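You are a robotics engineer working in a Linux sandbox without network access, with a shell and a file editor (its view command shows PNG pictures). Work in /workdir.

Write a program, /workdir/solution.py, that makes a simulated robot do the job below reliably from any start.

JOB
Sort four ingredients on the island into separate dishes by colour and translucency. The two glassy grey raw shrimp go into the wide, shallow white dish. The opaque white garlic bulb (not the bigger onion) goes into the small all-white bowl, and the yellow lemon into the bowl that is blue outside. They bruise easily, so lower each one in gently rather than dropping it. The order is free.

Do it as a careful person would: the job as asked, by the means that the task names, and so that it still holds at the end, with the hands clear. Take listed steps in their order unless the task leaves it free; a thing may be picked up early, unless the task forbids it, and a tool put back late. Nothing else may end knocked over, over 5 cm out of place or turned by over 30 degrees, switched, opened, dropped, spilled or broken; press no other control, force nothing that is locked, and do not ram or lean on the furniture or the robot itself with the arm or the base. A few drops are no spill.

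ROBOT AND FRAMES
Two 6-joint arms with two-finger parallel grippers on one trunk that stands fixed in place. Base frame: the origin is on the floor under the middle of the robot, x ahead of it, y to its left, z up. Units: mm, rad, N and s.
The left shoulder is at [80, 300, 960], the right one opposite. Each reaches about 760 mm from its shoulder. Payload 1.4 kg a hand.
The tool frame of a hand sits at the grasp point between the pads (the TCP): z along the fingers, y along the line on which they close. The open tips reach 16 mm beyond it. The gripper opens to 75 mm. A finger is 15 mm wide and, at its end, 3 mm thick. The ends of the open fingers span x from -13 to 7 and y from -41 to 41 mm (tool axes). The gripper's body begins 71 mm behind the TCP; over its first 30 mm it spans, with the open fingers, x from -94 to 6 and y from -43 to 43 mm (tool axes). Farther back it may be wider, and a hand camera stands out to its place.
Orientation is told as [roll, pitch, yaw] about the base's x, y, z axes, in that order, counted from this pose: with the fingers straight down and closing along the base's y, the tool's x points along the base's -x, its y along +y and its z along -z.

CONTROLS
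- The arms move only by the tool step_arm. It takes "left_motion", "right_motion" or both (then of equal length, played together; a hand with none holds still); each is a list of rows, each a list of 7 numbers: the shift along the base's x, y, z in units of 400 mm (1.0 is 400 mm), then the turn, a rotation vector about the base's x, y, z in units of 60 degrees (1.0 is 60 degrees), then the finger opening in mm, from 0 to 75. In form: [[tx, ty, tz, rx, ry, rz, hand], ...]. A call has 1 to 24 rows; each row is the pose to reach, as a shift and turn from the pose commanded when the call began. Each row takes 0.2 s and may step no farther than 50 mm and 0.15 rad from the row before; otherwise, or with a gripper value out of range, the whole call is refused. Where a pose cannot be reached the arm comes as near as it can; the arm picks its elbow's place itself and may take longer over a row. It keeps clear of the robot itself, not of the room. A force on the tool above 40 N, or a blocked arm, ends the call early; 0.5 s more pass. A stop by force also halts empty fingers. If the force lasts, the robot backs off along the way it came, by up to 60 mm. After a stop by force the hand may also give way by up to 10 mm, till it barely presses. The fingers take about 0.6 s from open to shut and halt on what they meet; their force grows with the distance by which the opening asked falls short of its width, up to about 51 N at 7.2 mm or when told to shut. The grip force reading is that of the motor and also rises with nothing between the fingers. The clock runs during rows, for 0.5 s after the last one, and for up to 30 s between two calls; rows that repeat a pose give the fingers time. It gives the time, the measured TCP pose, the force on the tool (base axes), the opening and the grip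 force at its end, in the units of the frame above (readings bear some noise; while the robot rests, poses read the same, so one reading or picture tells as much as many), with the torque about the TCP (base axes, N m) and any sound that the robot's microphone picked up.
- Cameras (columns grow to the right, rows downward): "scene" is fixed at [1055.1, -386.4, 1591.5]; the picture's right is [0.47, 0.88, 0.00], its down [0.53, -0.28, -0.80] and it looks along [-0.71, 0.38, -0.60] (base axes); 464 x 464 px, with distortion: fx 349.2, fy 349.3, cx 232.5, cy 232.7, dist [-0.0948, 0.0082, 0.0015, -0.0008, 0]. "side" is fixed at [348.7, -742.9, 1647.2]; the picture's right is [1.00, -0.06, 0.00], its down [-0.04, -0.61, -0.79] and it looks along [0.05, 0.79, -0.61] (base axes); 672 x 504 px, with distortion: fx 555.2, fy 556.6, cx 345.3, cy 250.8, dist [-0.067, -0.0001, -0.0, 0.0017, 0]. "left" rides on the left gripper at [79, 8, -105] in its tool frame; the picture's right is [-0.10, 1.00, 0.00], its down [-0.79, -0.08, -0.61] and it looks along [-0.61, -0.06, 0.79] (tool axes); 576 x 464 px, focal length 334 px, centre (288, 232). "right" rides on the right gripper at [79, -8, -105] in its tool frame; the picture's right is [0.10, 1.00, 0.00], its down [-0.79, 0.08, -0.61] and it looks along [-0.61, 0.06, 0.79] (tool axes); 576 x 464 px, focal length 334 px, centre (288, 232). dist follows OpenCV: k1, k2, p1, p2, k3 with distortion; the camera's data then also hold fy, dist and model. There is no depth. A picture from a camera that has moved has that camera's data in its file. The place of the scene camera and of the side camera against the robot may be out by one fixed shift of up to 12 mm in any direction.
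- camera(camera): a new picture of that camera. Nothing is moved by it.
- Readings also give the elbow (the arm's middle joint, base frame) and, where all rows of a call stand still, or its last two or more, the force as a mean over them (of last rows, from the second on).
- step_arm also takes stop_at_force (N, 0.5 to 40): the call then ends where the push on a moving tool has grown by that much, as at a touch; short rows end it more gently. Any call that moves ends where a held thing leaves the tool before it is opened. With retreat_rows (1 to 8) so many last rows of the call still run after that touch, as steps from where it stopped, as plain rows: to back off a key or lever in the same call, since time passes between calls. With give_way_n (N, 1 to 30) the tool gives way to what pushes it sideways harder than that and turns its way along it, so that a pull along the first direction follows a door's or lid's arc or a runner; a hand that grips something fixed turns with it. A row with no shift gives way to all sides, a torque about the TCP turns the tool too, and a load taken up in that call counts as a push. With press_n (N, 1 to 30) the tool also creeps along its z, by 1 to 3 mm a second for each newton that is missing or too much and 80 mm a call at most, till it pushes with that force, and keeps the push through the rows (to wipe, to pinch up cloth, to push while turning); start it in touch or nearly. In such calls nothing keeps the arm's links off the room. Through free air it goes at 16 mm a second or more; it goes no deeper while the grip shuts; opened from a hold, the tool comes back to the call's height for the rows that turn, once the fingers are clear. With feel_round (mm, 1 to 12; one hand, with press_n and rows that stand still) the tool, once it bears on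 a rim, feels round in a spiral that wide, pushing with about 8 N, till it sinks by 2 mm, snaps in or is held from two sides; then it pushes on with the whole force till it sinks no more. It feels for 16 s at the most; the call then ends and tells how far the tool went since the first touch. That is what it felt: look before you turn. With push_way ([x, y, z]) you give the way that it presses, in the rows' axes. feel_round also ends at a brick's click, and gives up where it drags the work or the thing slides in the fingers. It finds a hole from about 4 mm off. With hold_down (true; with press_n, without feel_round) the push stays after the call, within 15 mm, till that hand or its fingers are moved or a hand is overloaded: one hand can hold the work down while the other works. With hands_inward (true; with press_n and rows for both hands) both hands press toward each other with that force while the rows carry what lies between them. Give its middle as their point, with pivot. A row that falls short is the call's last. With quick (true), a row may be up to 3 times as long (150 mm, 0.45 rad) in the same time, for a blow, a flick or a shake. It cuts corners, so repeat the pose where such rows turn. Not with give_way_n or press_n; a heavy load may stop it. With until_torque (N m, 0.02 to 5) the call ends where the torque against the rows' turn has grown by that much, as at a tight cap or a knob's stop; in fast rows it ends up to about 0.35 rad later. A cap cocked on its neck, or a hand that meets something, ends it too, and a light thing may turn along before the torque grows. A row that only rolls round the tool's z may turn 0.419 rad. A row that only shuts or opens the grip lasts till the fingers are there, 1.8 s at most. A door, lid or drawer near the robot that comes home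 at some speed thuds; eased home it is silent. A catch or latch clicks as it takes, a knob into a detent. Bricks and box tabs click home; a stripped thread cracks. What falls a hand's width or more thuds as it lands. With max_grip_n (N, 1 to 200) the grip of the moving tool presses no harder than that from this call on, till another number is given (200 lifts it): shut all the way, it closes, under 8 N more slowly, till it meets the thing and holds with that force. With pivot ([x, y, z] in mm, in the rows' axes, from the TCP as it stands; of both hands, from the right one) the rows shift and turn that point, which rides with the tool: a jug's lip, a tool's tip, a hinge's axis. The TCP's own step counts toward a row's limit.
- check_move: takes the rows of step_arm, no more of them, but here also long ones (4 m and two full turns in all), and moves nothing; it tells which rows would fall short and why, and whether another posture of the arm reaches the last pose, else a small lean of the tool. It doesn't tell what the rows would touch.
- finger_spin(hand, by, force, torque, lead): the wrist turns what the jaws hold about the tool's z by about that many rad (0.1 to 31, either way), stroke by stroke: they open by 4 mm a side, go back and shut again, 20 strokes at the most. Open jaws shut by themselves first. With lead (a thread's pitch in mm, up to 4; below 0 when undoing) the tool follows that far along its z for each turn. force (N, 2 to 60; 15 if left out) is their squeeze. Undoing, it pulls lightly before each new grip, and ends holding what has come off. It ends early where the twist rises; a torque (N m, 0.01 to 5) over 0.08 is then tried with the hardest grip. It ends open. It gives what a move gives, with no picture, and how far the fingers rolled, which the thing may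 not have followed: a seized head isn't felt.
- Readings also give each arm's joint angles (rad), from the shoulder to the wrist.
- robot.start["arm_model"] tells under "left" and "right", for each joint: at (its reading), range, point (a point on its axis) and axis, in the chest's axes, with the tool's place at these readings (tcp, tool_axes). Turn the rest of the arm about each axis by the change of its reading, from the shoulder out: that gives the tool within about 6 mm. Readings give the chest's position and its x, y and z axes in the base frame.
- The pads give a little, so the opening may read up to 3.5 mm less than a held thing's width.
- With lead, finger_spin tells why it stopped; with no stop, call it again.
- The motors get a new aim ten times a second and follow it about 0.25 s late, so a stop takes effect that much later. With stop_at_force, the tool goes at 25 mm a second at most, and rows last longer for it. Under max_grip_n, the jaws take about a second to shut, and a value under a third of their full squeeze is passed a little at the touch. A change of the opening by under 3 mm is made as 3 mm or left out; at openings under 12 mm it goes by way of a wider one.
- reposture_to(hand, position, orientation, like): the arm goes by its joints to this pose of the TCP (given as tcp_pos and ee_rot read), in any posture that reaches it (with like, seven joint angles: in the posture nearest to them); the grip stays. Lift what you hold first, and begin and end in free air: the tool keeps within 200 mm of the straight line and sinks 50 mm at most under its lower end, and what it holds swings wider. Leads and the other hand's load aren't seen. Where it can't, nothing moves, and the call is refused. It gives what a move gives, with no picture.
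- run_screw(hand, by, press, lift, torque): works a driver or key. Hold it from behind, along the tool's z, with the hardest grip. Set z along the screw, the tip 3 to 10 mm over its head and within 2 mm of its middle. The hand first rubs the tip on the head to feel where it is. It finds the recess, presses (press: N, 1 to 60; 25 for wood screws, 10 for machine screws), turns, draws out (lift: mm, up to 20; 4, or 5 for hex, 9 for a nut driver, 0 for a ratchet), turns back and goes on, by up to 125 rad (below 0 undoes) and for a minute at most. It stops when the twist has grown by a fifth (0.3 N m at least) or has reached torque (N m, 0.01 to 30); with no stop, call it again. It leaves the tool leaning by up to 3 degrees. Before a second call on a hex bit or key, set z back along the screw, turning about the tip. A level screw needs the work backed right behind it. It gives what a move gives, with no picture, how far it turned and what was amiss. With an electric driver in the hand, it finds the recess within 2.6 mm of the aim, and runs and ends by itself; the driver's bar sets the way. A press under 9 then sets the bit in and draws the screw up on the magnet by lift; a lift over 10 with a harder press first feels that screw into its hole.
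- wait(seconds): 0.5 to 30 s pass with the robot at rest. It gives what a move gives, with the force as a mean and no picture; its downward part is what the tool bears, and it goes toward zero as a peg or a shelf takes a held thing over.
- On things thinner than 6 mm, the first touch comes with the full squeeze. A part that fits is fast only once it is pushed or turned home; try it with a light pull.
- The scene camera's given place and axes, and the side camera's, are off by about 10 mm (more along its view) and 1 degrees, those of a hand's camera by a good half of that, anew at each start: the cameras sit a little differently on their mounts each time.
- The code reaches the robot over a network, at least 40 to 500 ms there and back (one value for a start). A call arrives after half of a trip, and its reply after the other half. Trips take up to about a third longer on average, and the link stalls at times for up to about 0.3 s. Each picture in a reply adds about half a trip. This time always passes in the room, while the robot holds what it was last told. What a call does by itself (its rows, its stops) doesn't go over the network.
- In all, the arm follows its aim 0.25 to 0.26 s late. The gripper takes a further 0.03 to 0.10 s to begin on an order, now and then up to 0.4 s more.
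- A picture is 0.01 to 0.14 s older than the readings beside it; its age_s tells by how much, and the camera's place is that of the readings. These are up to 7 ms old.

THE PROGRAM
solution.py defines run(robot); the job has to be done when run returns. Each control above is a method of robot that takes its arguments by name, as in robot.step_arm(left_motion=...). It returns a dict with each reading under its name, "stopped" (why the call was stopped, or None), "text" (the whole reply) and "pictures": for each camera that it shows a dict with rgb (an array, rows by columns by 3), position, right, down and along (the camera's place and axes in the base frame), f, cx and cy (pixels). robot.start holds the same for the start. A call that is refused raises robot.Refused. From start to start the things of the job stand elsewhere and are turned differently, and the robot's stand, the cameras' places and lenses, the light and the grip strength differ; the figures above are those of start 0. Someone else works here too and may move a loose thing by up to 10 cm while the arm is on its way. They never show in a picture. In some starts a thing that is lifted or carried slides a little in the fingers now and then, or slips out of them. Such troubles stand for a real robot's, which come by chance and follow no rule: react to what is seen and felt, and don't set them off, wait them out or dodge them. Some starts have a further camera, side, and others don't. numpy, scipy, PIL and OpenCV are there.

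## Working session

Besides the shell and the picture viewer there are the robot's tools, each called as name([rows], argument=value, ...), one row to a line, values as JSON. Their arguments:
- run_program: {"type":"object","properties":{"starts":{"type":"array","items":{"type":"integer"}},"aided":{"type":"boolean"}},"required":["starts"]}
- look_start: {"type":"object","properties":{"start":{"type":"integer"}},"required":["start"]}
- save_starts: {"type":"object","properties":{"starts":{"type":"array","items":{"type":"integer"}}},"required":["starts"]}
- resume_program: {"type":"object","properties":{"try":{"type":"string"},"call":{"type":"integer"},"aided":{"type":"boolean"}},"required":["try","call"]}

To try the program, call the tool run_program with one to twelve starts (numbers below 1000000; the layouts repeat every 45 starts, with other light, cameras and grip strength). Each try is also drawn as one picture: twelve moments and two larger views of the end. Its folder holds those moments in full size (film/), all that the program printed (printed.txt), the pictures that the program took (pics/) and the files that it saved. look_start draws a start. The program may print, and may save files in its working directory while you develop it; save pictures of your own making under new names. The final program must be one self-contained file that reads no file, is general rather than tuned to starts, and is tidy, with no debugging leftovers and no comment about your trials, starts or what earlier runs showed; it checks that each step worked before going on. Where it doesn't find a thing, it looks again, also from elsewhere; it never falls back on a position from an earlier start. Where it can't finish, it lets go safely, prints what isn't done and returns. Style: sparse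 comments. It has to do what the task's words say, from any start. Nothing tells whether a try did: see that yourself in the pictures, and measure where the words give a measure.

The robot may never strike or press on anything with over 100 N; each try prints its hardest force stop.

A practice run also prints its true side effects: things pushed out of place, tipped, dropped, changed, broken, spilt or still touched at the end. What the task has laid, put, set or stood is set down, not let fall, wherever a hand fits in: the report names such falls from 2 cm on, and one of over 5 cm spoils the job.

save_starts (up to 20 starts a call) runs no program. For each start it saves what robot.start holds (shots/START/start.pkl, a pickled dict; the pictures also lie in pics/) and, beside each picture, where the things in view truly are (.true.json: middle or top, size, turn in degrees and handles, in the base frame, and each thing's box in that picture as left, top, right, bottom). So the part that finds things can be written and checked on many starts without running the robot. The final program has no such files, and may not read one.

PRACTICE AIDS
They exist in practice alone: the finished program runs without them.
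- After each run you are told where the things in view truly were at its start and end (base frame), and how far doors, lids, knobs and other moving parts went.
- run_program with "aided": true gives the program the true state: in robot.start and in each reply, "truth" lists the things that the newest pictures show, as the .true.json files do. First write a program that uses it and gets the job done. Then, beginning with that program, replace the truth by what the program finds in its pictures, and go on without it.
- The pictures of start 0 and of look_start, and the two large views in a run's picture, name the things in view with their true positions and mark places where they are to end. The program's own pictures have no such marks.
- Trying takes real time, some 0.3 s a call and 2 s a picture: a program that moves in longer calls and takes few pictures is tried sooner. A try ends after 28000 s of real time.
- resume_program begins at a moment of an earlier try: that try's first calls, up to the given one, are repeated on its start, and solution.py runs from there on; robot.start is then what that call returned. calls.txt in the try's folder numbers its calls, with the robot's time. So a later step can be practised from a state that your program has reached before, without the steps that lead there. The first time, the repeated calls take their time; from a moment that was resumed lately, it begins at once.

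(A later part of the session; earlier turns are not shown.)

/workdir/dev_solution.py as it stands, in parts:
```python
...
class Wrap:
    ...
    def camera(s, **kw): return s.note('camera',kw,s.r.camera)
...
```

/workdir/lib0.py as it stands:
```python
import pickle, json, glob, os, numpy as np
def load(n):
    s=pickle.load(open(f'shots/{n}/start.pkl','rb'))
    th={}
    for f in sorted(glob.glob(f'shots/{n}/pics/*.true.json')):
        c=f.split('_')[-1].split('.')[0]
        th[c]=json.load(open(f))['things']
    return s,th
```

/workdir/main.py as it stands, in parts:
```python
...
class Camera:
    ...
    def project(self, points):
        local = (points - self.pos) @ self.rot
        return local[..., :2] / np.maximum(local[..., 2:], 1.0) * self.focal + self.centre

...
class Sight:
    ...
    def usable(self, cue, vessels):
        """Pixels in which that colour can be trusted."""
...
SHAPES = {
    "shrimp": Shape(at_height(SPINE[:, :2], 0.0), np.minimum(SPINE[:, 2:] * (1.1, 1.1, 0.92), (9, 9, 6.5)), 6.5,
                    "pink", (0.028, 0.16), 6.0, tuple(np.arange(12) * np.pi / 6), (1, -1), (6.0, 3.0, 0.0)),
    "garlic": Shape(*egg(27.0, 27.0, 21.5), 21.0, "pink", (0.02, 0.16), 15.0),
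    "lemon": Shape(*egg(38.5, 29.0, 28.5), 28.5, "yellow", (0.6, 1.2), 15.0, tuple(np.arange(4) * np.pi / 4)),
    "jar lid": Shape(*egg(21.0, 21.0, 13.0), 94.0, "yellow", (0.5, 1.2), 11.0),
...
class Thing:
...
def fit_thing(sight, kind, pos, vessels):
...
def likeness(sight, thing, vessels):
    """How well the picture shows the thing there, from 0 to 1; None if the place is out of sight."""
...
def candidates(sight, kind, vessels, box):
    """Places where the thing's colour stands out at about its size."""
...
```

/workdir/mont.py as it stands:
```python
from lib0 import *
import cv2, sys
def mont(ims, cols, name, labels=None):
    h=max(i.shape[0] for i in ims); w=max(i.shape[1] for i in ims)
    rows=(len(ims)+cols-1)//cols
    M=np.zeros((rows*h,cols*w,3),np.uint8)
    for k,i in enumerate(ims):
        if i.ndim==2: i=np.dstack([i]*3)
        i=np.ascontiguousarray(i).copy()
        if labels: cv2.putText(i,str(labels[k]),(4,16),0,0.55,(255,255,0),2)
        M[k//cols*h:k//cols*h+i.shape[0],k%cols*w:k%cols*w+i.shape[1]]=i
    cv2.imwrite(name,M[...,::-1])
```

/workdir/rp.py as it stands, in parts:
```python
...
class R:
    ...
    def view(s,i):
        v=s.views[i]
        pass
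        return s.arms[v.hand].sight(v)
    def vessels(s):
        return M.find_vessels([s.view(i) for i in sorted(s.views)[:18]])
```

```bash
cd /workdir && cat src/p5_job.py
```

```text
# ---------------------------------------------------------------- the job

# Poses of the left hand from which the counter is searched: x, y, z, yaw, pitch. The right hand mirrors them.
SURVEY = np.array([(280, 320, 1080, 20, 20), (265, 440, 1085, 25, 20), (280, 220, 1080, -5, 20),
                   (290, 120, 1080, -15, 20), (380, 120, 1100, -15, 24), (380, 230, 1100, 0, 22),
                   (380, 340, 1110, 25, 24), (480, 300, 1100, 10, 30), (480, 160, 1100, -15, 30)], float)
# How each further search differs from the first.
SURVEY_CHANGES = ((0, 0, 0, 0, 0), (0, 0, 20, 10, 0), (0, 0, 80, 25, 10), (40, 0, 50, 5, 20), (-40, 0, 50, 15, 0))
# Further looks at one place: the hand's swivel, and how far short of the place it aims.
VANTAGES = ((0.0, 30.0), (0.5, 90.0), (-0.5, -40.0))
PARKED = (260.0, 340.0, 1080.0, 0.0, 22.0)
HOVER, OVERLOOK = 1040.0, 1110.0
MOST_TRIES = 8


class Sorter:
    def __init__(self, robot):
        self.robot, self.atlas = robot, Atlas()
        self.arms = [Arm(robot.start, hand, self.atlas) for hand in HANDS]
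        self.vessels, self.jars, self.loose, self.placed = {}, [], [], []
        self.failures = dict.fromkeys(RECIPES, 0)

    # ---- moving

    def drive(self, routes, step=30.0, **options):
        """Takes each arm through its postures; returns why that ended early, if it did."""
        paths = {}
        for arm, stops in routes.items():
            stops = [arm.sent] + [np.clip(stop, arm.chain.low, arm.chain.high) for stop in stops]
            path = np.vstack([arm.sent] + [arm.path(a, b, step) for a, b in zip(stops, stops[1:])])
            paths[arm] = np.vstack([path[1:-1], path[-2] + np.outer((0.65, 0.9, 1), path[-1] - path[-2])])
        count = max(len(path) for path in paths.values())
        for first in range(0, count, 24):
            rows = np.arange(first, min(first + 24, count))
            parts = {arm: path[np.minimum(rows, len(path) - 1)] for arm, path in paths.items()}
            motions = {arm.hand + "_motion": arm.rows(part) for arm, part in parts.items()}
            try:
                reply = self.robot.step_arm(**motions, **options)
            except self.robot.Refused as refusal:
                return f"a move was refused: {refusal}"
            trouble = reply["stopped"] or next((key for key in reply if "out of reach" in key), None)
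            for arm in self.arms:
                arm.read(reply)
            for arm, part in parts.items():
                arm.sent = arm.q if trouble else part[-1]
                log('  drive', arm.hand[0], len(part), arm.pose[0].round(1), 'miss', (arm.pose[0] - arm.forward(part[-1])[0]).round(1), 'F', reply[arm.hand + '_ft_force'], 'gap', arm.gap, reply[arm.hand + '_grasp_force'], trouble or '')  #DBG
            if trouble:
                return trouble
        return None

    def move(self, arm, stops, step=30.0, **options):
        trouble = self.drive({arm: stops}, step, **options)
        if trouble:
            raise Setback(trouble)
        if arm.held is not None and not arm.holds_load():
            raise Setback(f"the {arm.held.kind} slipped out")

    def travel(self, arm, goal):
        if goal is None:
            raise Setback("a pose is out of reach")
        self.move(arm, plan_route(arm, goal, self.obstacles()), 30.0 if arm.held is None else 20.0)

    def creep(self, arm, goal, within):
        """Closes the last millimetres by the readings, since the soft joints stop short or overshoot."""
        for _ in range(5):
            miss = arm.pose[0] - arm.forward(goal)[0]
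            resting = miss[2] > 0 and arm.pose[0][2] - arm.forward(arm.sent)[0][2] > 9
            if resting or (np.linalg.norm(miss[:2]) < within + 0.5 and -2 * within < miss[2] < within):
                break
            self.move(arm, [goal + np.clip(arm.sent - goal + 0.6 * (goal - arm.q), -0.06, 0.06)])
        log('  crept', (arm.pose[0] - arm.forward(goal)[0]).round(1))  #DBG

    def descend(self, arm, target):
        way = np.linalg.norm(arm.forward(target.before)[0] - target.pos)
        self.move(arm, [target.q + (target.before - target.q) * share for share in (0.8, 4 / way)], 6.0)
        self.creep(arm, target.q, 1.2)

    def set_fingers(self, arm, opening, **options):
        arm.opening = opening
        self.move(arm, [arm.sent], **options)

    def open_hand(self, arm, opening):
        arm.held, arm.opening = None, min(opening, 75.0)
        self.drive({arm: [arm.sent]})

    def posture_for(self, arm, x, y, z, yaw, pitch):
        side = HANDS[arm.hand]
        goal = arm.reach(np.array([x, side * y, z]), attitude(side * np.radians(yaw), np.radians(pitch)))
        return arm.q if goal is None else goal

    def rise(self, arm, height):
        """Backs the hand out upward from wherever it is."""
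        tcp, rot = arm.pose
        if tcp[2] < height - 12:
            clear = tcp + 25 * (way_out(rot) if tcp[2] > COUNTER else UP)
            stops = [arm.reach(clear, rot), arm.reach(at_height(clear[:2], height), rot)]
            self.drive({arm: [stop for stop in stops if stop is not None] or [arm.q]}, 20.0)

    def park(self, arm):
        goal = self.posture_for(arm, *PARKED)
        for _ in range(2):
            if np.linalg.norm(arm.pose[0] - arm.forward(goal)[0]) > 30:
                if self.drive({arm: plan_route(arm, goal, self.obstacles())}):
                    self.rise(arm, arm.pose[0][2] + 50)

    def face(self, arm, point, height, pitch, swivel=0.0, short=0.0):
        """Moves to where the camera shows the point; tells whether there is such a pose."""
        bearing = arm.bearing(point)
        goal = arm.aim(point - np.r_[short * heading(bearing), 0], height, attitude(bearing + swivel, pitch))
        if goal is None or arm.forward(goal)[0][0] < 170:
            return False
        self.travel(arm, goal)
        return True

    # ---- looking

    def obstacles(self, skip=None):
        return [*self.vessels.values(), *(t for t in self.jars + self.loose + self.placed if t is not skip)]

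    def missing(self, kind):
        return RECIPES[kind].count - sum(thing.kind == kind for thing in self.placed)

    def at_home(self, thing):
        vessel = self.vessels.get(RECIPES[thing.kind].vessel)
        return vessel is not None and vessel.holds(thing)

    def shoot(self, arm):
        view = arm.view(self.robot.camera(camera=arm.hand)["pictures"][arm.hand])
        self.atlas.add(view)
        return view

    def look(self, arm):
        return arm.sight(self.shoot(arm))

    def sweep(self, change):
        """Pictures of the whole counter; the first ones also calibrate the arms."""
        first = not self.atlas.views
        views = {arm: [] for arm in self.arms}
        for pose in SURVEY + change:
            self.drive({arm: [self.posture_for(arm, *pose)] for arm in self.arms})
            for arm in self.arms:
                views[arm].append(self.shoot(arm))
        self.drive({arm: [self.posture_for(arm, *PARKED)] for arm in self.arms})
        if first:
            self.atlas.relink()
            for arm in self.arms:
                arm.calibrate_tips(views[arm])
        return [arm.sight(view) for arm in self.arms for view in views[arm]]

    def survey(self, change):
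        sights = self.sweep(change)
        self.vessels.update(find_vessels(sights))
        vessels = list(self.vessels.values())
        self.jars = [lid for lid in find_things(sights, "jar lid", vessels) if lid.score > 0.72]
        self.loose = []
        for kind in RECIPES:
            if self.missing(kind):
                found = find_things(sights, kind, vessels)
                log(kind, [(t.pos[:2].round().tolist(), round(t.score, 2)) for t in found])  #DBG
                found = [thing for thing in found if self.is_new(thing)]
                for thing in found[:self.missing(kind)]:
                    self.enter(thing)
        log('vessels', {k: (v.xy.round(1).tolist(), round(v.score, 2)) for k, v in self.vessels.items()}, 'jars', [j.pos[:2].round().tolist() for j in self.jars])  #DBG

    def is_new(self, seen, skip=None):
        known = (thing for thing in self.loose + self.placed if thing is not skip)
        return all(np.linalg.norm((seen.pos - thing.pos)[:2]) > (20 if thing.kind == seen.kind else 30)
                   for thing in known)

    def enter(self, thing):
        (self.placed if self.at_home(thing) else self.loose).append(thing)

    def forget(self, thing):
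        self.loose = [other for other in self.loose if other is not thing]

    def spot(self, sight, thing, reach):
        """The thing as the picture shows it, at or near its last place."""
        box = thing.pos[:2] + np.array([[-reach], [reach]])
        found = [seen for seen in find_things([sight], thing.kind, list(self.vessels.values()), box)
                 if seen.score > 0.68 and self.is_new(seen, thing)]
        log('  spot', thing.kind, [((t.pos - thing.pos).round(1).tolist(), round(np.degrees(wrapped(t.yaw - thing.yaw))), int(t.rot[2, 2]), round(t.score, 2)) for t in found])  #DBG
        return max(found, key=lambda seen: seen.score - np.linalg.norm(seen.pos - thing.pos) / 800, default=None)

    def search(self, arm, thing, reach):
        """Looks for the thing from above its last place, and from both sides."""
        self.rise(arm, HOVER)
        for swivel, short in VANTAGES:
            if self.face(arm, thing.pos, OVERLOOK, 0.4, swivel, short):
                seen = self.spot(self.look(arm), thing, reach)
                if seen is not None:
                    return seen
        return None

    def follow(self, arm, thing):
        """Updates the places of the thing and its neighbours from a new picture."""
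        sight = self.look(arm)
        for other in self.loose:
            if other is not thing and np.linalg.norm(other.pos - thing.pos) < 200 and other.kind != thing.kind:
                seen = self.spot(sight, other, 110.0)
                if seen is not None:
                    other.pos, other.rot = seen.pos, seen.rot
        seen = self.spot(sight, thing, 130.0) or self.search(arm, thing, 150.0)
        if seen is None:
            self.forget(thing)
            raise Setback(f"the {thing.kind} is not where it was")
        thing.pos, thing.rot = seen.pos, seen.rot

    def look_past_load(self, arm):
        """A picture with the held thing masked out, and whether that has slid down in the fingers."""
        sight = self.look(arm)
        tcp, rot = arm.pose_in(sight)
        down = rot[:, 1] * rot[2, 1] - UP
        slide = measure_slide(sight, arm.load_at(tcp, rot), down)
        log('  slide', slide)  #DBG
        if slide > 4:
            log('NOTE slide', arm.held.kind, slide)  #DBG
            arm.held.pos = arm.held.pos + (slide - 2) * down @ rot
        sight.free = sight.free & ~grow(fill_hull(sight, arm.load_at(tcp, rot).skin()), 12)
        return sight, slide > 4

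    def locate_vessel(self, arm, vessel):
        """Finds the dish anew with the load in hand; returns how far it is from its last place."""
        others = [other for other in self.vessels.values() if other is not vessel]
        for (swivel, short), height in zip(((0.0, 0.0), *VANTAGES), (75, 130, 130, 130)):
            if not self.face(arm, at_height(vessel.xy, vessel.top), vessel.top + height, 0.5, swivel, short):
                continue
            sight, _ = self.look_past_load(arm)
            for rim in find_rims([sight], vessel.kind, vessel.xy + np.array([[-130.0], [130.0]]), 0.4):
                if all(rim.apart_from(other) for other in others):
                    shift = rim.xy - vessel.xy
                    log('  rim', shift.round(1), round(rim.score, 2))  #DBG
                    for thing in self.placed:
                        if vessel.holds(thing):
                            thing.pos = thing.pos + np.r_[shift, 0]
                    vessel.xy = rim.xy
                    return np.linalg.norm(shift)
            log('NOTE rim not found', swivel, height)  #DBG
        raise Setback("a dish is not where it was")

    # ---- handling

    def vessel_for(self, thing):
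        return self.vessels[RECIPES[thing.kind].vessel]

    def grip_for(self, arm, thing, earlier=None):
        grip = plan_grip(arm, thing, self.vessel_for(thing), self.obstacles(thing), earlier)
        log('  grip', grip and (grip.pos.round(1), np.degrees(Rotation.from_matrix(grip.rot @ DOWN).as_euler('xyz')).round(), round(grip.cost, 1)))  #DBG
        return grip

    def choose(self, thing):
        """The handier arm for the thing, with the step that it can take and the plan for that."""
        vessel = self.vessel_for(thing)
        beyond = {arm: arm.distance(vessel.xy) - vessel.radius for arm in self.arms}
        arms = sorted(self.arms, key=lambda arm: max(arm.distance(thing.pos) + 50, beyond[arm]))
        for arm in arms:
            grip = self.grip_for(arm, thing) if beyond[arm] < 670 else None
            if grip is not None:
                return arm, self.transfer, grip
        for arm in arms:
            stroke = plan_push(arm, thing, self.obstacles(thing))
            if stroke is not None:
                return arm, self.push, stroke
        return None, None, None

    def close_in(self, arm, thing, grip):
        """Brings the hand to just before the grip, looking anew until the thing lies as planned."""
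        self.travel(arm, arm.aim(thing.pos, HOVER, grip.rot))
        for _ in range(6):
            self.follow(arm, thing)
            grip = self.grip_for(arm, thing, grip)
            if grip is None:
                raise Setback(f"there is no room to grip the {thing.kind}")
            (tcp, rot), aim = arm.pose, arm.forward(grip.before)[0]
            if np.linalg.norm(tcp - aim) < 10 and np.linalg.norm(turn_vector(rot @ grip.rot.T)) < 0.2:
                return grip
            arm.opening = RECIPES[thing.kind].opening
            self.travel(arm, grip.before)
            self.creep(arm, grip.before, 3.5)
        raise Setback(f"the {thing.kind} does not stay in place")

    def pick(self, arm, thing, grip):
        recipe = RECIPES[thing.kind]
        self.descend(arm, grip)
        self.set_fingers(arm, 0.0, max_grip_n=recipe.force * (1.3 if self.failures[thing.kind] > 1 else 1))
        if not recipe.widths[0] < arm.gap < recipe.widths[1]:
            raise Setback(f"the fingers missed the {thing.kind}")
        tcp, rot = arm.pose
        centring = ((grip.spot - tcp) @ rot[:, 1]) * rot[:, 1]
        arm.held = Thing(thing.kind, (thing.pos - centring - tcp) @ rot, rot.T @ thing.rot)
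        self.forget(thing)
        self.move(arm, [grip.before], 8.0)

    def hover_over_vessel(self, arm, grip):
        """Carries the load to above its place in the dish, checking that neither has shifted."""
        vessel = self.vessel_for(arm.held)
        self.locate_vessel(arm, vessel)
        confirmed = False
        for _ in range(5):
            release = plan_release(arm, vessel, self.obstacles(), np.arccos(-grip.rot[2, 2]))
            if release is None:
                raise Setback(f"the {RECIPES[arm.held.kind].vessel} is out of reach")
            log('  release', release.pos.round(1), (release.spot - np.r_[vessel.xy, COUNTER]).round(1), np.degrees(Rotation.from_matrix(release.rot @ DOWN).as_euler('xyz')).round(), round(release.cost, 1))  #DBG
            self.travel(arm, release.before)
            self.creep(arm, release.before, 3.5)
            sight, slid = self.look_past_load(arm)
            if not (confirmed or rim_in_place(sight, vessel)):
                log('NOTE rim not in place')  #DBG
                confirmed = self.locate_vessel(arm, vessel) < 12
            elif not slid:
                return release
        raise Setback(f"the {arm.held.kind} could not be brought over its dish")

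    def set_down(self, arm, target):
        """Lowers the load, lets go and backs off; returns where it was left."""
        self.descend(arm, target)
        thing = arm.load_at(*arm.pose)
        self.open_hand(arm, arm.release_opening())
        self.drive({arm: [target.before]}, 10.0)
        return thing

    def transfer(self, arm, thing, grip):
        """Takes the thing to its dish, or else back to where it lay; returns where it was left."""
        grip = self.close_in(arm, thing, grip)
        self.pick(arm, thing, grip)
        for _ in range(2):
            try:
                return self.set_down(arm, self.hover_over_vessel(arm, grip))
            except Setback as setback:  #DBG
                log('SETBACK carry', setback)  #DBG
                if not arm.holds_load():  #DBG
                    raise  #DBG
                self.rise(arm, HOVER)  #DBG
            except Setback:
                if not arm.holds_load():
                    raise
                self.rise(arm, HOVER)
        self.travel(arm, grip.before)
        return self.set_down(arm, grip)

    def push(self, arm, thing, stroke):
        """Slides the thing out of a tight spot; returns where it was left."""
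        start, end = stroke
        log('NOTE push', thing.kind, thing.pos.round(), (end.spot - thing.pos).round(), np.degrees(Rotation.from_matrix(start.rot @ DOWN).as_euler('xyz')).round(), round(start.cost))  #DBG
        self.set_fingers(arm, SHUT)
        self.travel(arm, start.before)
        self.creep(arm, start.before, 3.0)
        self.descend(arm, start)
        self.move(arm, [end.q + arm.sent - start.q, end.before], 5.0)
        self.forget(thing)
        return Thing(thing.kind, end.spot, thing.rot)

    def let_go(self, arm):
        """Frees the hand after a setback; a thing that it still holds is lowered first."""
        if arm.holds_load():
            tcp, rot = arm.pose
            skin = arm.load_at(tcp, rot).skin()
            drop = min(point[2] - support(point[:2], self.vessels.values()) for point in skin)
            low = arm.reach(tcp - drop * UP, rot)
            self.drive({arm: [arm.q if low is None else low]}, 5.0, stop_at_force=15.0)
        self.open_hand(arm, arm.gap + 15)

    def check(self, arm, left):
        """Looks where the thing has come to rest."""
        left.pos[2] = support(left.pos[:2], self.vessels.values()) + SHAPES[left.kind].rise
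        try:
            seen = self.search(arm, left, 220.0)
        except Setback:
            seen = None
        if seen is not None:
            self.enter(seen)
        log('NOTE left unseen' if seen is None else '  left' if self.at_home(seen) else 'NOTE left outside', left.kind, seen and seen.pos.round())  #DBG

    def sort(self, thing):
        """One try at getting the thing into its dish."""
        arm, step, plan = self.choose(thing)
        log('==', thing.kind, arm and arm.hand, thing.pos.round())  #DBG
        if arm is None:
            log('NOTE no plan', thing.kind, thing.pos.round())  #DBG
            self.forget(thing)
            return
        for other in self.arms:
            if other is not arm:
                self.park(other)
        try:
            left = step(arm, thing, plan)
        except Setback as setback:  #DBG
            log('SETBACK', setback)  #DBG
            left = None if arm.held is None else arm.load_at(*arm.pose)  #DBG
            self.let_go(arm)  #DBG
        except Setback:
            left = None if arm.held is None else arm.load_at(*arm.pose)
            self.let_go(arm)
        self.rise(arm, HOVER)
        arm.opening = 75.0
        if left is not None:
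            self.check(arm, left)

    def next_thing(self):
        ready = [thing for thing in self.loose
                 if RECIPES[thing.kind].vessel in self.vessels and self.failures[thing.kind] < MOST_TRIES]
        return min(ready, key=lambda thing: self.failures[thing.kind], default=None)

    def work(self):
        for arm in self.arms:
            self.rise(arm, 1020.0)
        for change in SURVEY_CHANGES:
            for arm in self.arms:
                self.park(arm)
            self.survey(change)
            while (thing := self.next_thing()) is not None:
                missing = self.missing(thing.kind)
                self.sort(thing)
                if self.missing(thing.kind) == missing:
                    self.failures[thing.kind] += 1
                    self.loose.sort(key=lambda other: other is thing)
            if not any(self.missing(kind) and self.failures[kind] < MOST_TRIES for kind in RECIPES):
                break
        for arm in self.arms:
            self.park(arm)


def run(robot):
    sorter = Sorter(robot)
    robot.sorter = sorter  #DBG
    sorter.work()
    for kind, recipe in RECIPES.items():
        if sorter.missing(kind):
            print(f"Not done: {sorter.missing(kind)} {kind} not seen in the {recipe.vessel}.")
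```

```bash
cd /workdir && sed -n 330,359p src/p1_geom.py; sed -n 1,112p src/p2_find.py; cat pv.py rp.py tr.py; ls runs | tail -20
```

```text
                weight = 2.0 / (1 + np.sum(error ** 2, axis=1) / tolerance ** 2)
                weighted = (slopes * weight[:, None, None]).reshape(-1, 12).T
                block, force = weighted @ slopes.reshape(-1, 12), weighted @ error.ravel()
                ends = ((slice(0, 6), *parts[a]), (slice(6, 12), *parts[b]))
                for rows, columns, basis in ends:
                    pull[columns] += basis.T @ force[rows]
                    for rows2, columns2, basis2 in ends:
                        normal[np.ix_(columns, columns2)] += basis.T @ block[rows, rows2] @ basis2
            self.unknowns = self.unknowns - np.linalg.solve(normal, pull)
            for view, (columns, _) in zip(self.views, parts):
                view.locate(self.errors(view.hand), self.unknowns[columns[-6:]] * JITTER)


def fingertip_pixels(views, expected):
    """The two open fingertips: the topmost spots that are dark in every picture."""
    greys = np.sort([v.rgb.mean(axis=2, dtype=np.float32) for v in views], axis=0)
    backdrop = greys[-3:].mean(axis=0)
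    tips = []
    for u, v in np.rint(expected).astype(int):
        window = cv2.resize(backdrop[v - 55:v + 55, u - 55:u + 55], None, fx=4, fy=4)
        dark = window < (np.percentile(window, 3) + np.median(window[:160])) / 2
        _, labels, stats, _ = cv2.connectedComponentsWithStats(dark.astype(np.uint8))
        if len(stats) < 2:
            return None
        rows, cols = np.nonzero(labels == 1 + np.argmax(stats[1:, cv2.CC_STAT_AREA]))
        top = rows < rows.min() + 8
        if rows.min() == 0:
            return None
        tips.append(np.array([u, v]) - 55.5 + (np.array([cols[top].mean(), rows[top].mean() - 4]) + 0.5) / 4)
    return np.array(tips)
# ---------------------------------------------------------------- reading a picture

def fill_hull(view, points):
    mask = np.zeros(view.rgb.shape[:2], np.uint8)
    points = points[(points - view.camera.pos) @ view.camera.rot[:, 2] > 10]
    if len(points) > 2:
        cv2.fillConvexPoly(mask, cv2.convexHull(np.int32(np.rint(view.camera.project(points)))), 1)
    return mask > 0


class Sight:
    """A located picture's edges and colours, the latter taken against the counter's."""

    def __init__(self, view, free):
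        self.rgb, self.camera, self.free = view.rgb, view.camera, free
        logs = blur(logs_of(self.rgb), 0.8)
        du, dv = (cv2.Sobel(logs, cv2.CV_32F, *order, scale=100) for order in ((1, 0), (0, 1)))
        self.slopes = np.int8(np.rint(np.stack([du, dv], axis=-1) / np.maximum(np.hypot(du, dv) / 127, 1)[..., None]))
        self.white = self.counter_colour(logs)
        red, green, blue = np.moveaxis(logs - self.white, 2, 0)
        pink = red - green - 0.35 * (green - blue)
        yellow = (np.clip((green - blue - 0.45) / 0.4, 0, 1) * np.clip((0.42 - red + green) / 0.1, 0, 1)
                  * np.clip((red - green + 0.1) / 0.1, 0, 1) * (green > -1.1))
        self.cues = {"pink": np.float16(np.clip(pink, -0.06, 0.14)), "yellow": np.float16(yellow)}
        self.vivid = grow((np.ptp([red, green, blue], axis=0) > 0.4) | (green < -1.0), 2)
        self.clutter = grow(self.wide_patches(free & (blur(pink, 1.0) > 0.042)), 5)

    def counter_colour(self, logs):
        pixels = np.argwhere(self.free[::4, ::4]) * 4
        colours, spots = logs[tuple(pixels.T)], self.camera.on_plane(pixels[:, ::-1], COUNTER)
        counter = ((np.ptp(colours, axis=1) < 0.35) & (colours.min(axis=1) > np.log(70))
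                   & (spots[:, 0] > 400) & (np.linalg.norm(spots[:, :2], axis=1) < 1000))
        return np.median(colours[counter] if counter.sum() > 120 else colours, axis=0)

    def wide_patches(self, mask):
        """The connected parts of the mask that are far longer than any ingredient."""
        wide = np.zeros(mask.shape, np.uint8)
        for outline in cv2.findContours(np.uint8(mask), cv2.RETR_EXTERNAL, cv2.CHAIN_APPROX_SIMPLE)[0]:
            middle, radius = cv2.minEnclosingCircle(outline)
            if radius > 8:
                depth = (self.camera.on_plane(middle, COUNTER + 15) - self.camera.pos) @ self.camera.rot[:, 2]
                if 2 * radius * depth / self.camera.focal > 115:
                    cv2.drawContours(wide, [outline], 0, 1, cv2.FILLED)
        return mask & (wide > 0)

    def usable(self, cue, vessels):
        """Pixels in which that colour can be trusted."""
        if cue == "yellow":
            return self.free
        clutter = self.clutter.copy()
        for vessel in vessels:
            clutter &= ~fill_hull(self, vessel.ring(vessel.radius, vessel.top))
        return self.free & ~self.vivid & ~clutter

    def shows(self, points):
        """Which of the points are in the picture and not behind the gripper."""
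        pixels = np.rint(self.camera.project(points)).astype(int)
        size = np.array(self.free.shape[::-1])
        u, v = np.clip(pixels, 0, size - 1).T
        ahead = (points - self.camera.pos) @ self.camera.rot[:, 2] > 30
        return ahead & np.all((pixels > 3) & (pixels < size - 4), axis=1) & self.free[v, u]

    def colours_at(self, points):
        u, v = np.rint(self.camera.project(points[self.shows(points)])).astype(int).T
        return logs_of(self.rgb[v, u]) - self.white


# ---------------------------------------------------------------- dishes

# Inner wall of each kind of dish, from the middle to the rim: radius, height over the counter.
WALLS = {
    "dish": np.array([[0, 6], [92, 6], [100, 14], [107, 42]], float),
    "bowl": np.array([[0, 8], [28, 8], [42, 15], [56, 29], [66, 47], [72, 67]], float),
}


@dataclass
class Vessel:
    kind: str
    xy: np.ndarray
    score: float = 0.0

    @property
    def radius(self):
        return WALLS[self.kind][-1, 0] + 1.5

    @property
    def top(self):
        return COUNTER + WALLS[self.kind][-1, 1]

    def ring(self, radius, z, count=36):
        return at_height(self.xy + radius * heading(np.arange(count) * 2 * np.pi / count), z)

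    def covers(self, xy):
        return np.linalg.norm(xy[:2] - self.xy) < self.radius - 8

    def holds(self, thing):
        return self.covers(thing.pos) and thing.bottom > COUNTER + 3

    def apart_from(self, other):
        return np.linalg.norm(self.xy - other.xy) > self.radius + other.radius - 15

    def floor(self, xy):
        return COUNTER + np.interp(np.linalg.norm(xy[..., :2] - self.xy, axis=-1), *WALLS[self.kind].T)


def rim_votes(sights, kind, box, least_seen, step=2.0):
    """For each place of a dish's middle, the share of its rim that shows as an edge."""
    radius, z = WALLS[kind][-1] + (1.5, COUNTER)
    reach = int(radius / step) + 4
    low = np.floor(box[0] / step) * step - reach * step
    size = np.ceil((box[1] - low) / step).astype(int) + reach
import sys,pickle,glob
from mont import *
d=sorted(glob.glob('runs/*_start'+sys.argv[1]))[-1] if not sys.argv[1].startswith('runs') else sys.argv[1]
L=pickle.load(open(d+'/log.pkl','rb'))
C=[(i+1,list(r['pictures'].values())[0]['rgb']) for i,(n,k,r) in enumerate(L['calls']) if n=='camera']
if len(sys.argv)>2 and '-' in sys.argv[2]:
    a,b=map(int,sys.argv[2].split('-')); C=[c for c in C if a<=c[0]<=b]
elif len(sys.argv)>2: C=[c for c in C if c[0] in map(int,sys.argv[2].split(','))]
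sc=1 if len(C)<=6 else 0.7 if len(C)<=12 else 0.55
mont([cv2.resize(c[1],None,fx=sc,fy=sc,interpolation=cv2.INTER_AREA) for c in C],3 if len(C)<=6 else 4 if len(C)<=12 else 5,'view/a.png',[c[0] for c in C])
"""Rebuild the views of a run from its log."""
import sys,pickle,glob,numpy as np,cv2
import main as M
np.set_printoptions(suppress=True,linewidth=200)
class R:
    def __init__(s,name):
        s.dir=sorted(glob.glob('runs/*_start'+str(name)))[-1] if not str(name).startswith('runs') else name
        s.L=L=pickle.load(open(s.dir+'/log.pkl','rb'))
        class Rob: start=L['start']
        s.S=S=M.Sorter(Rob)
        S.atlas.unknowns=L['unknowns'][:38]
        s.arms={a.hand:a for a in S.arms}
        for a in S.arms: a.lens,a.tip_shift=L['tips'][a.hand]
        s.views={}; s.truth={}; s.q={}; k=0
        for i,(n,kw,r) in enumerate(L['calls']):
            if n=='camera':
                a=s.arms[kw['camera']]
                v=a.view(r['pictures'][a.hand]); v.camera=L['cams'][k][1]; v.matched=L['cams'][k][2]; k+=1
                s.views[i+1]=v
            else:
                for a in S.arms: a.read(r)
            s.q[i+1]={a.hand:a.q for a in S.arms}
            if 'truth' in r: s.truth[i+1]=r['truth']
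    def view(s,i):
        v=s.views[i]
        pass
        return s.arms[v.hand].sight(v)
    def vessels(s):
        return M.find_vessels([s.view(i) for i in sorted(s.views)[:18]])
import pickle,sys,glob
d=sorted(glob.glob('runs/*_start'+sys.argv[1]))[-1] if not sys.argv[1].startswith('runs') else sys.argv[1]
L=pickle.load(open(d+'/log.pkl','rb')); a,b=map(int,sys.argv[2].split('-')); last=None
for i,(n,k,r) in enumerate(L['calls']):
    if a<=i+1<=b and 'truth' in r:
        x=[(t['centre'],t['yaw'],t['tilt'],t['foot_top_z']) for t in r['truth'] if sys.argv[3] in t['name'] and ('dish' not in t['name'] or sys.argv[3]=='dish')]
        if x!=last: print(i+1,n[:4],str(x).replace('.0',''))
        last=x
010_start53
010_start54
010_start55
010_start57
010_start58
010_start60
010_start61
010_start63
011_start64
011_start65
012_start64
013_start64
014_start64
015_start66
015_start67
015_start68
015_start69
016_start65
017_start65
018_start65
```

```bash
cd /workdir && grep -v "drive\|crept" runs/015_start67/log.txt | cut -c1-200 | head -120
```

```text
 30  39.5 lemon [([398.0, 294.0], np.float64(0.89))]
 30  39.5 garlic [([494.0, -394.0], np.float64(0.92))]
 30  39.5 shrimp [([360.0, -204.0], np.float64(0.89)), ([523.0, 274.0], np.float64(0.89)), ([751.0, 398.0], np.float64(0.67))]
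 30  39.5 vessels {'white bowl': ([598.5, -270.1], 0.88), 'dish': ([559.1, -64.3], 0.85), 'blue bowl': ([688.8, 210.2], 0.75)} jars [[491.0, -481.0], [461.0, -550.0]]
 30  39.5   grip (array([395.9, 292.9, 937.5]), array([  0., -20.,  25.]), np.float64(2.3))
 30  39.5 == lemon left [398. 294. 938.]
 32  57.3   spot shrimp [([0.3, 0.3, 0.0], -4, 1, np.float64(0.88))]
 32  57.3   spot lemon [([-0.7, -2.0, 0.0], -16, 1, np.float64(0.91))]
 32  57.3   grip (array([394.9, 291.6, 937.5]), array([  0., -20.,   9.]), np.float64(3.4))
 34  60.2   spot shrimp [([0.1, 0.9, 0.0], 1, 0, np.float64(0.86))]
 34  60.2   spot lemon [([0.8, -0.0, 0.0], -3, 1, np.float64(0.9))]
 34  60.2   grip (array([395.7, 291.7, 937.5]), array([  0., -20.,   6.]), np.float64(1.4))
 40  79.7 SETBACK carry HARNESS DROP
 40  79.7 SETBACK HARNESS DROP
 43  83.7   spot lemon [([-46.2, -14.1, 0.0], 1, 0, np.float64(0.92))]
 43  83.7 NOTE left outside lemon [519. 232. 938.]
 43  83.7   grip (array([ 492.5, -391.9,  930.8]), array([  0., -40., -60.]), np.float64(8.0))
 43  83.7 == garlic right [ 494. -394.  931.]
 46  90.3   spot garlic [([3.7, 1.7, 0.0], 0, 0, np.float64(0.89))]
 46  90.3   grip (array([ 496.2, -390.2,  930.8]), array([  0., -40., -60.]), np.float64(12.8))
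 49  94.2   spot garlic [([-1.2, 0.4, 0.0], 0, 1, np.float64(0.82))]
 49  94.2   grip (array([ 495.1, -389.8,  930.8]), array([  0., -40., -60.]), np.float64(12.0))
 56 114.5 SETBACK carry HARNESS DROP
 56 114.5 SETBACK HARNESS DROP
 59 118.5   spot garlic []
 61 121.4   spot garlic []
 63 125.3   spot garlic []
 63 125.3 NOTE left unseen garlic None
 63 125.3   grip (array([ 352.3, -196.4,  928. ]), array([  0., -10.,  61.]), np.float64(5.3))
 63 125.3 == shrimp right [ 360. -204.  916.]
 65 130.3   spot shrimp [([1.2, -1.9, 0.0], 2, 0, np.float64(0.89))]
 65 130.3   grip (array([ 353.2, -198.7,  928. ]), array([  0., -10.,  63.]), np.float64(5.7))
 67 133.5   spot shrimp [([-0.1, 0.0, 0.0], -2, 1, np.float64(0.88))]
 67 133.5   grip (array([ 353.4, -198.4,  928. ]), array([  0., -10.,  61.]), np.float64(5.6))
 74 153.0 SETBACK carry HARNESS DROP
 74 153.0 SETBACK HARNESS DROP
 78 158.9   spot shrimp [([-24.9, -24.5, 0.0], -1, 1, np.float64(0.92))]
 78 158.9 NOTE left outside shrimp [ 409. -189.  916.]
 78 158.9   grip None
 78 158.9   grip None
 78 158.9 == shrimp left [523. 275. 916.]
 79 164.8 NOTE push shrimp [523. 275. 916.] [-68.  18.   0.] [-26.   0.  66.] -30
 89 193.4   spot shrimp [([74.6, 49.8, 0.0], -159, 1, np.float64(0.9))]
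 89 193.4 NOTE left outside shrimp [530. 343. 916.]
 89 193.4   grip (array([516.5, 231.6, 937.5]), array([  0., -20.,  -2.]), np.float64(1.0))
 89 193.4 == lemon left [519. 232. 938.]
 91 197.9   spot shrimp [([-1.2, -1.0, 0.0], 9, 1, np.float64(0.9))]
 91 197.9   spot lemon [([1.8, -0.0, 0.0], 2, 0, np.float64(0.92))]
 91 197.9   grip (array([518.3, 231.5, 937.5]), array([  0., -20.,   0.]), np.float64(1.4))
 93 200.5   spot shrimp [([-0.7, -0.1, 0.0], 2, 0, np.float64(0.89))]
 93 200.5   spot lemon [([-0.0, 0.4, 0.0], 0, 1, np.float64(0.93))]
 93 200.5   grip (array([518.3, 231.9, 937.5]), array([  0., -20.,   1.]), np.float64(1.2))
 99 214.1   slide 2.0
 99 214.1   rim [0.9 1.1] 0.71
 99 214.1   release [697.3 210.3 947.3] [ 7.9 -1.1 40.6] [  0. -48.  -8.] 6.1
105 222.7   slide 1.0
112 237.9   spot lemon [([2.4, -9.2, 0.0], 0, 0, np.float64(0.87))]
112 237.9   left lemon [700. 200. 946.]
112 237.9   grip (array([ 402.6, -179.6,  928. ]), array([  0., -10.,  47.]), np.float64(4.3))
112 237.9 == shrimp right [ 409. -189.  916.]
115 245.0   spot shrimp [([0.3, -0.3, 0.0], 5, 1, np.float64(0.9))]
115 245.0   grip (array([ 402.1, -180.5,  928. ]), array([ -0., -10.,  52.]), np.float64(5.4))
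117 248.7   spot shrimp [([0.1, 0.1, 0.0], -2, 1, np.float64(0.88))]
117 248.7   grip (array([ 402.4, -180.1,  928. ]), array([ -0., -10.,  51.]), np.float64(4.8))
125 265.7   slide 1.0
125 265.7   rim [5.  0.8] 0.73
125 265.7   release [539.1 -93.9 935.8] [-20.  -40.   15.8] [ -0. -24.  25.] 3.1
127 268.8   slide 1.0
134 282.4   spot shrimp [([-2.7, 2.8, 0.0], -5, 1, np.float64(0.92))]
134 282.4   left shrimp [ 542. -100.  922.]
134 282.4   grip (array([523.6, 350.5, 928.4]), array([  0., -20.,  21.]), np.float64(2.6))
134 282.4 == shrimp left [528. 342. 916.]
137 290.1   spot shrimp [([1.2, 1.1, 0.0], -4, 1, np.float64(0.91))]
137 290.1   grip (array([525.4, 351.9, 928.4]), array([  0., -20.,  18.]), np.float64(2.9))
139 293.4   spot shrimp [([-0.3, 0.3, 0.0], -2, 1, np.float64(0.87))]
139 293.4   grip (array([525.4, 352.3, 928.4]), array([  0., -20.,  15.]), np.float64(2.5))
146 310.9   slide -1.0
146 310.9 NOTE rim not found 0.0 75
148 314.3   slide -1.0
148 314.3   rim [-2.9  1. ] 0.77
148 314.3   release [544.2 -13.2 936.6] [-20.   40.   15.1] [  0. -32. -36.] 2.7
150 318.2   slide -2.0
152 324.6    TEXT stopped in row 3 (left hand): the held thing left the tool; the commanded pose is now the measured one []
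152 324.6 SETBACK carry stopped in row 3 (left hand): the held thing left the tool; the commanded pose is now the measured one
152 324.6 SETBACK stopped in row 3 (left hand): the held thing left the tool; the commanded pose is now the measured one
156 331.2   spot shrimp [([-1.2, 1.3, 0.0], -6, 1, np.float64(0.91))]
156 331.2   left shrimp [544. -24. 922.]
185 375.2 garlic []
185 375.2 vessels {'white bowl': ([600.8, -270.8], 0.9), 'dish': ([561.3, -64.4], 0.84), 'blue bowl': ([689.7, 211.3], 0.75)} jars [[493.0, -482.0], [463.0, -552.0]]
213 419.7 garlic []
213 419.7 vessels {'white bowl': ([600.9, -269.9], 0.92), 'dish': ([560.8, -63.6], 0.84), 'blue bowl': ([689.7, 211.3], 0.75)} jars [[493.0, -482.0], [463.0, -551.0]]
241 465.1 garlic []
241 465.1 vessels {'white bowl': ([601.2, -269.4], 0.91), 'dish': ([561.1, -63.5], 0.84), 'blue bowl': ([689.7, 211.3], 0.75)} jars [[494.0, -481.0], [464.0, -551.0]]
269 514.4 garlic [([428.0, -509.0], np.float64(0.86))]
269 514.4 vessels {'white bowl': ([601.2, -269.2], 0.9), 'dish': ([561.3, -63.2], 0.83), 'blue bowl': ([689.7, 211.3], 0.75)} jars [[494.0, -482.0], [464.0, -551.0]]
269 514.4   grip (array([ 426. , -508.3,  929.6]), array([  0., -50., -30.]), np.float64(21.8))
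269 514.4 == garlic right [ 428. -509.  931.]
271 521.1   spot garlic [([-4.6, 2.7, 0.0], 0, 1, np.float64(0.85))]
271 521.1   grip (array([ 421.4, -505.7,  929.6]), array([  0., -50., -30.]), np.float64(21.8))
273 525.0   spot garlic [([-0.5, -0.8, 0.0], 0, 1, np.float64(0.79))]
273 525.0   grip (array([ 420.9, -506.5,  929.6]), array([  0., -50., -30.]), np.float64(21.8))
280 543.3   slide -6.0
280 543.3   rim [1.2 1. ] 0.79
280 543.3   release [ 612.6 -267.7  941.3] [12.   0.7 31.3] [  0. -42.   3.] 1.9
284 549.5   slide 0.0
295 570.5   spot garlic [([-4.9, 1.5, 0.0], -34, 1, np.float64(0.81))]
295 570.5   left garlic [ 611. -266.  939.]
```

```bash
cd /workdir && cat > t_refind.py <<'E'
import sys
from rp import *
from mont import mont
r=R(sys.argv[1]); a,b=map(int,sys.argv[2].split('-')); xy=np.array(list(map(float,sys.argv[3].split(',')))); kind=sys.argv[4]
V=list(r.vessels().values())
ims=[];labs=[]
for i in sorted(r.views):
    if a<=i<=b:
        s=r.view(i); p=np.r_[xy,M.COUNTER+M.SHAPES[kind].rise]
        px=s.camera.project(p)
        if not (0<px[0]<576 and 0<px[1]<464): continue
        t=M.Thing(kind,p,np.eye(3))
        c=[x[:2].round().tolist() for x in M.candidates(s,kind,V,xy+np.array([[-60],[60]]))]
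        f=M.fit_thing(s,kind,p,V)
        print(i,px.round(),'like',M.likeness(s,t,V),'cand',c,'fit',f and (f.pos.round(),M.likeness(s,f,V)))
        im=s.rgb.copy(); m=~s.usable(M.SHAPES[kind].cue,V); im[m]=im[m]//2+np.array([0,0,100],np.uint8)
        cv2.circle(im,tuple(np.int32(px)),3,(255,0,0),-1); ims.append(im); labs.append(i)
mont([cv2.resize(x,None,fx=.7,fy=.7) for x in ims[:12]],4,'view/a.png',labs[:12])
E
python3 t_refind.py 67 57-269 422,-511 garlic
```

```text
156 [ 16. 236.] like None cand [] fit None
160 [186. 174.] like None cand [[412.0, -505.0]] fit (array([ 422., -508.,  931.]), None)
163 [311. 154.] like 0.7853917119642442 cand [[428.0, -510.0]] fit (array([ 426., -509.,  931.]), np.float64(0.8367756287841082))
178 [136.  71.] like None cand [[405.0, -515.0]] fit (array([ 421., -509.,  931.]), None)
188 [214.  71.] like None cand [[400.0, -515.0]] fit (array([ 422., -508.,  931.]), None)
191 [354.  41.] like 0.7993082038654634 cand [[428.0, -510.0]] fit (array([ 426., -509.,  931.]), np.float64(0.8442475200133609))
194 [33. 72.] like None cand [] fit (array([ 421., -507.,  931.]), None)
216 [160.  64.] like None cand [] fit (array([ 420., -510.,  931.]), None)
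219 [290.  46.] like 0.7972588488585395 cand [[428.0, -510.0]] fit (array([ 425., -509.,  931.]), np.float64(0.845631095039611))
244 [208. 129.] like None cand [] fit (array([ 422., -507.,  931.]), None)
247 [349. 114.] like 0.7982161714848238 cand [[428.0, -510.0]] fit (array([ 427., -509.,  931.]), np.float64(0.859732287553869))
250 [ 12. 133.] like 0.7944219577433692 cand [[418.0, -512.0]] fit (array([ 428., -511.,  931.]), np.float64(0.8542582841911046))
262 [174.  60.] like None cand [[400.0, -505.0]] fit (array([ 421., -508.,  931.]), None)
```

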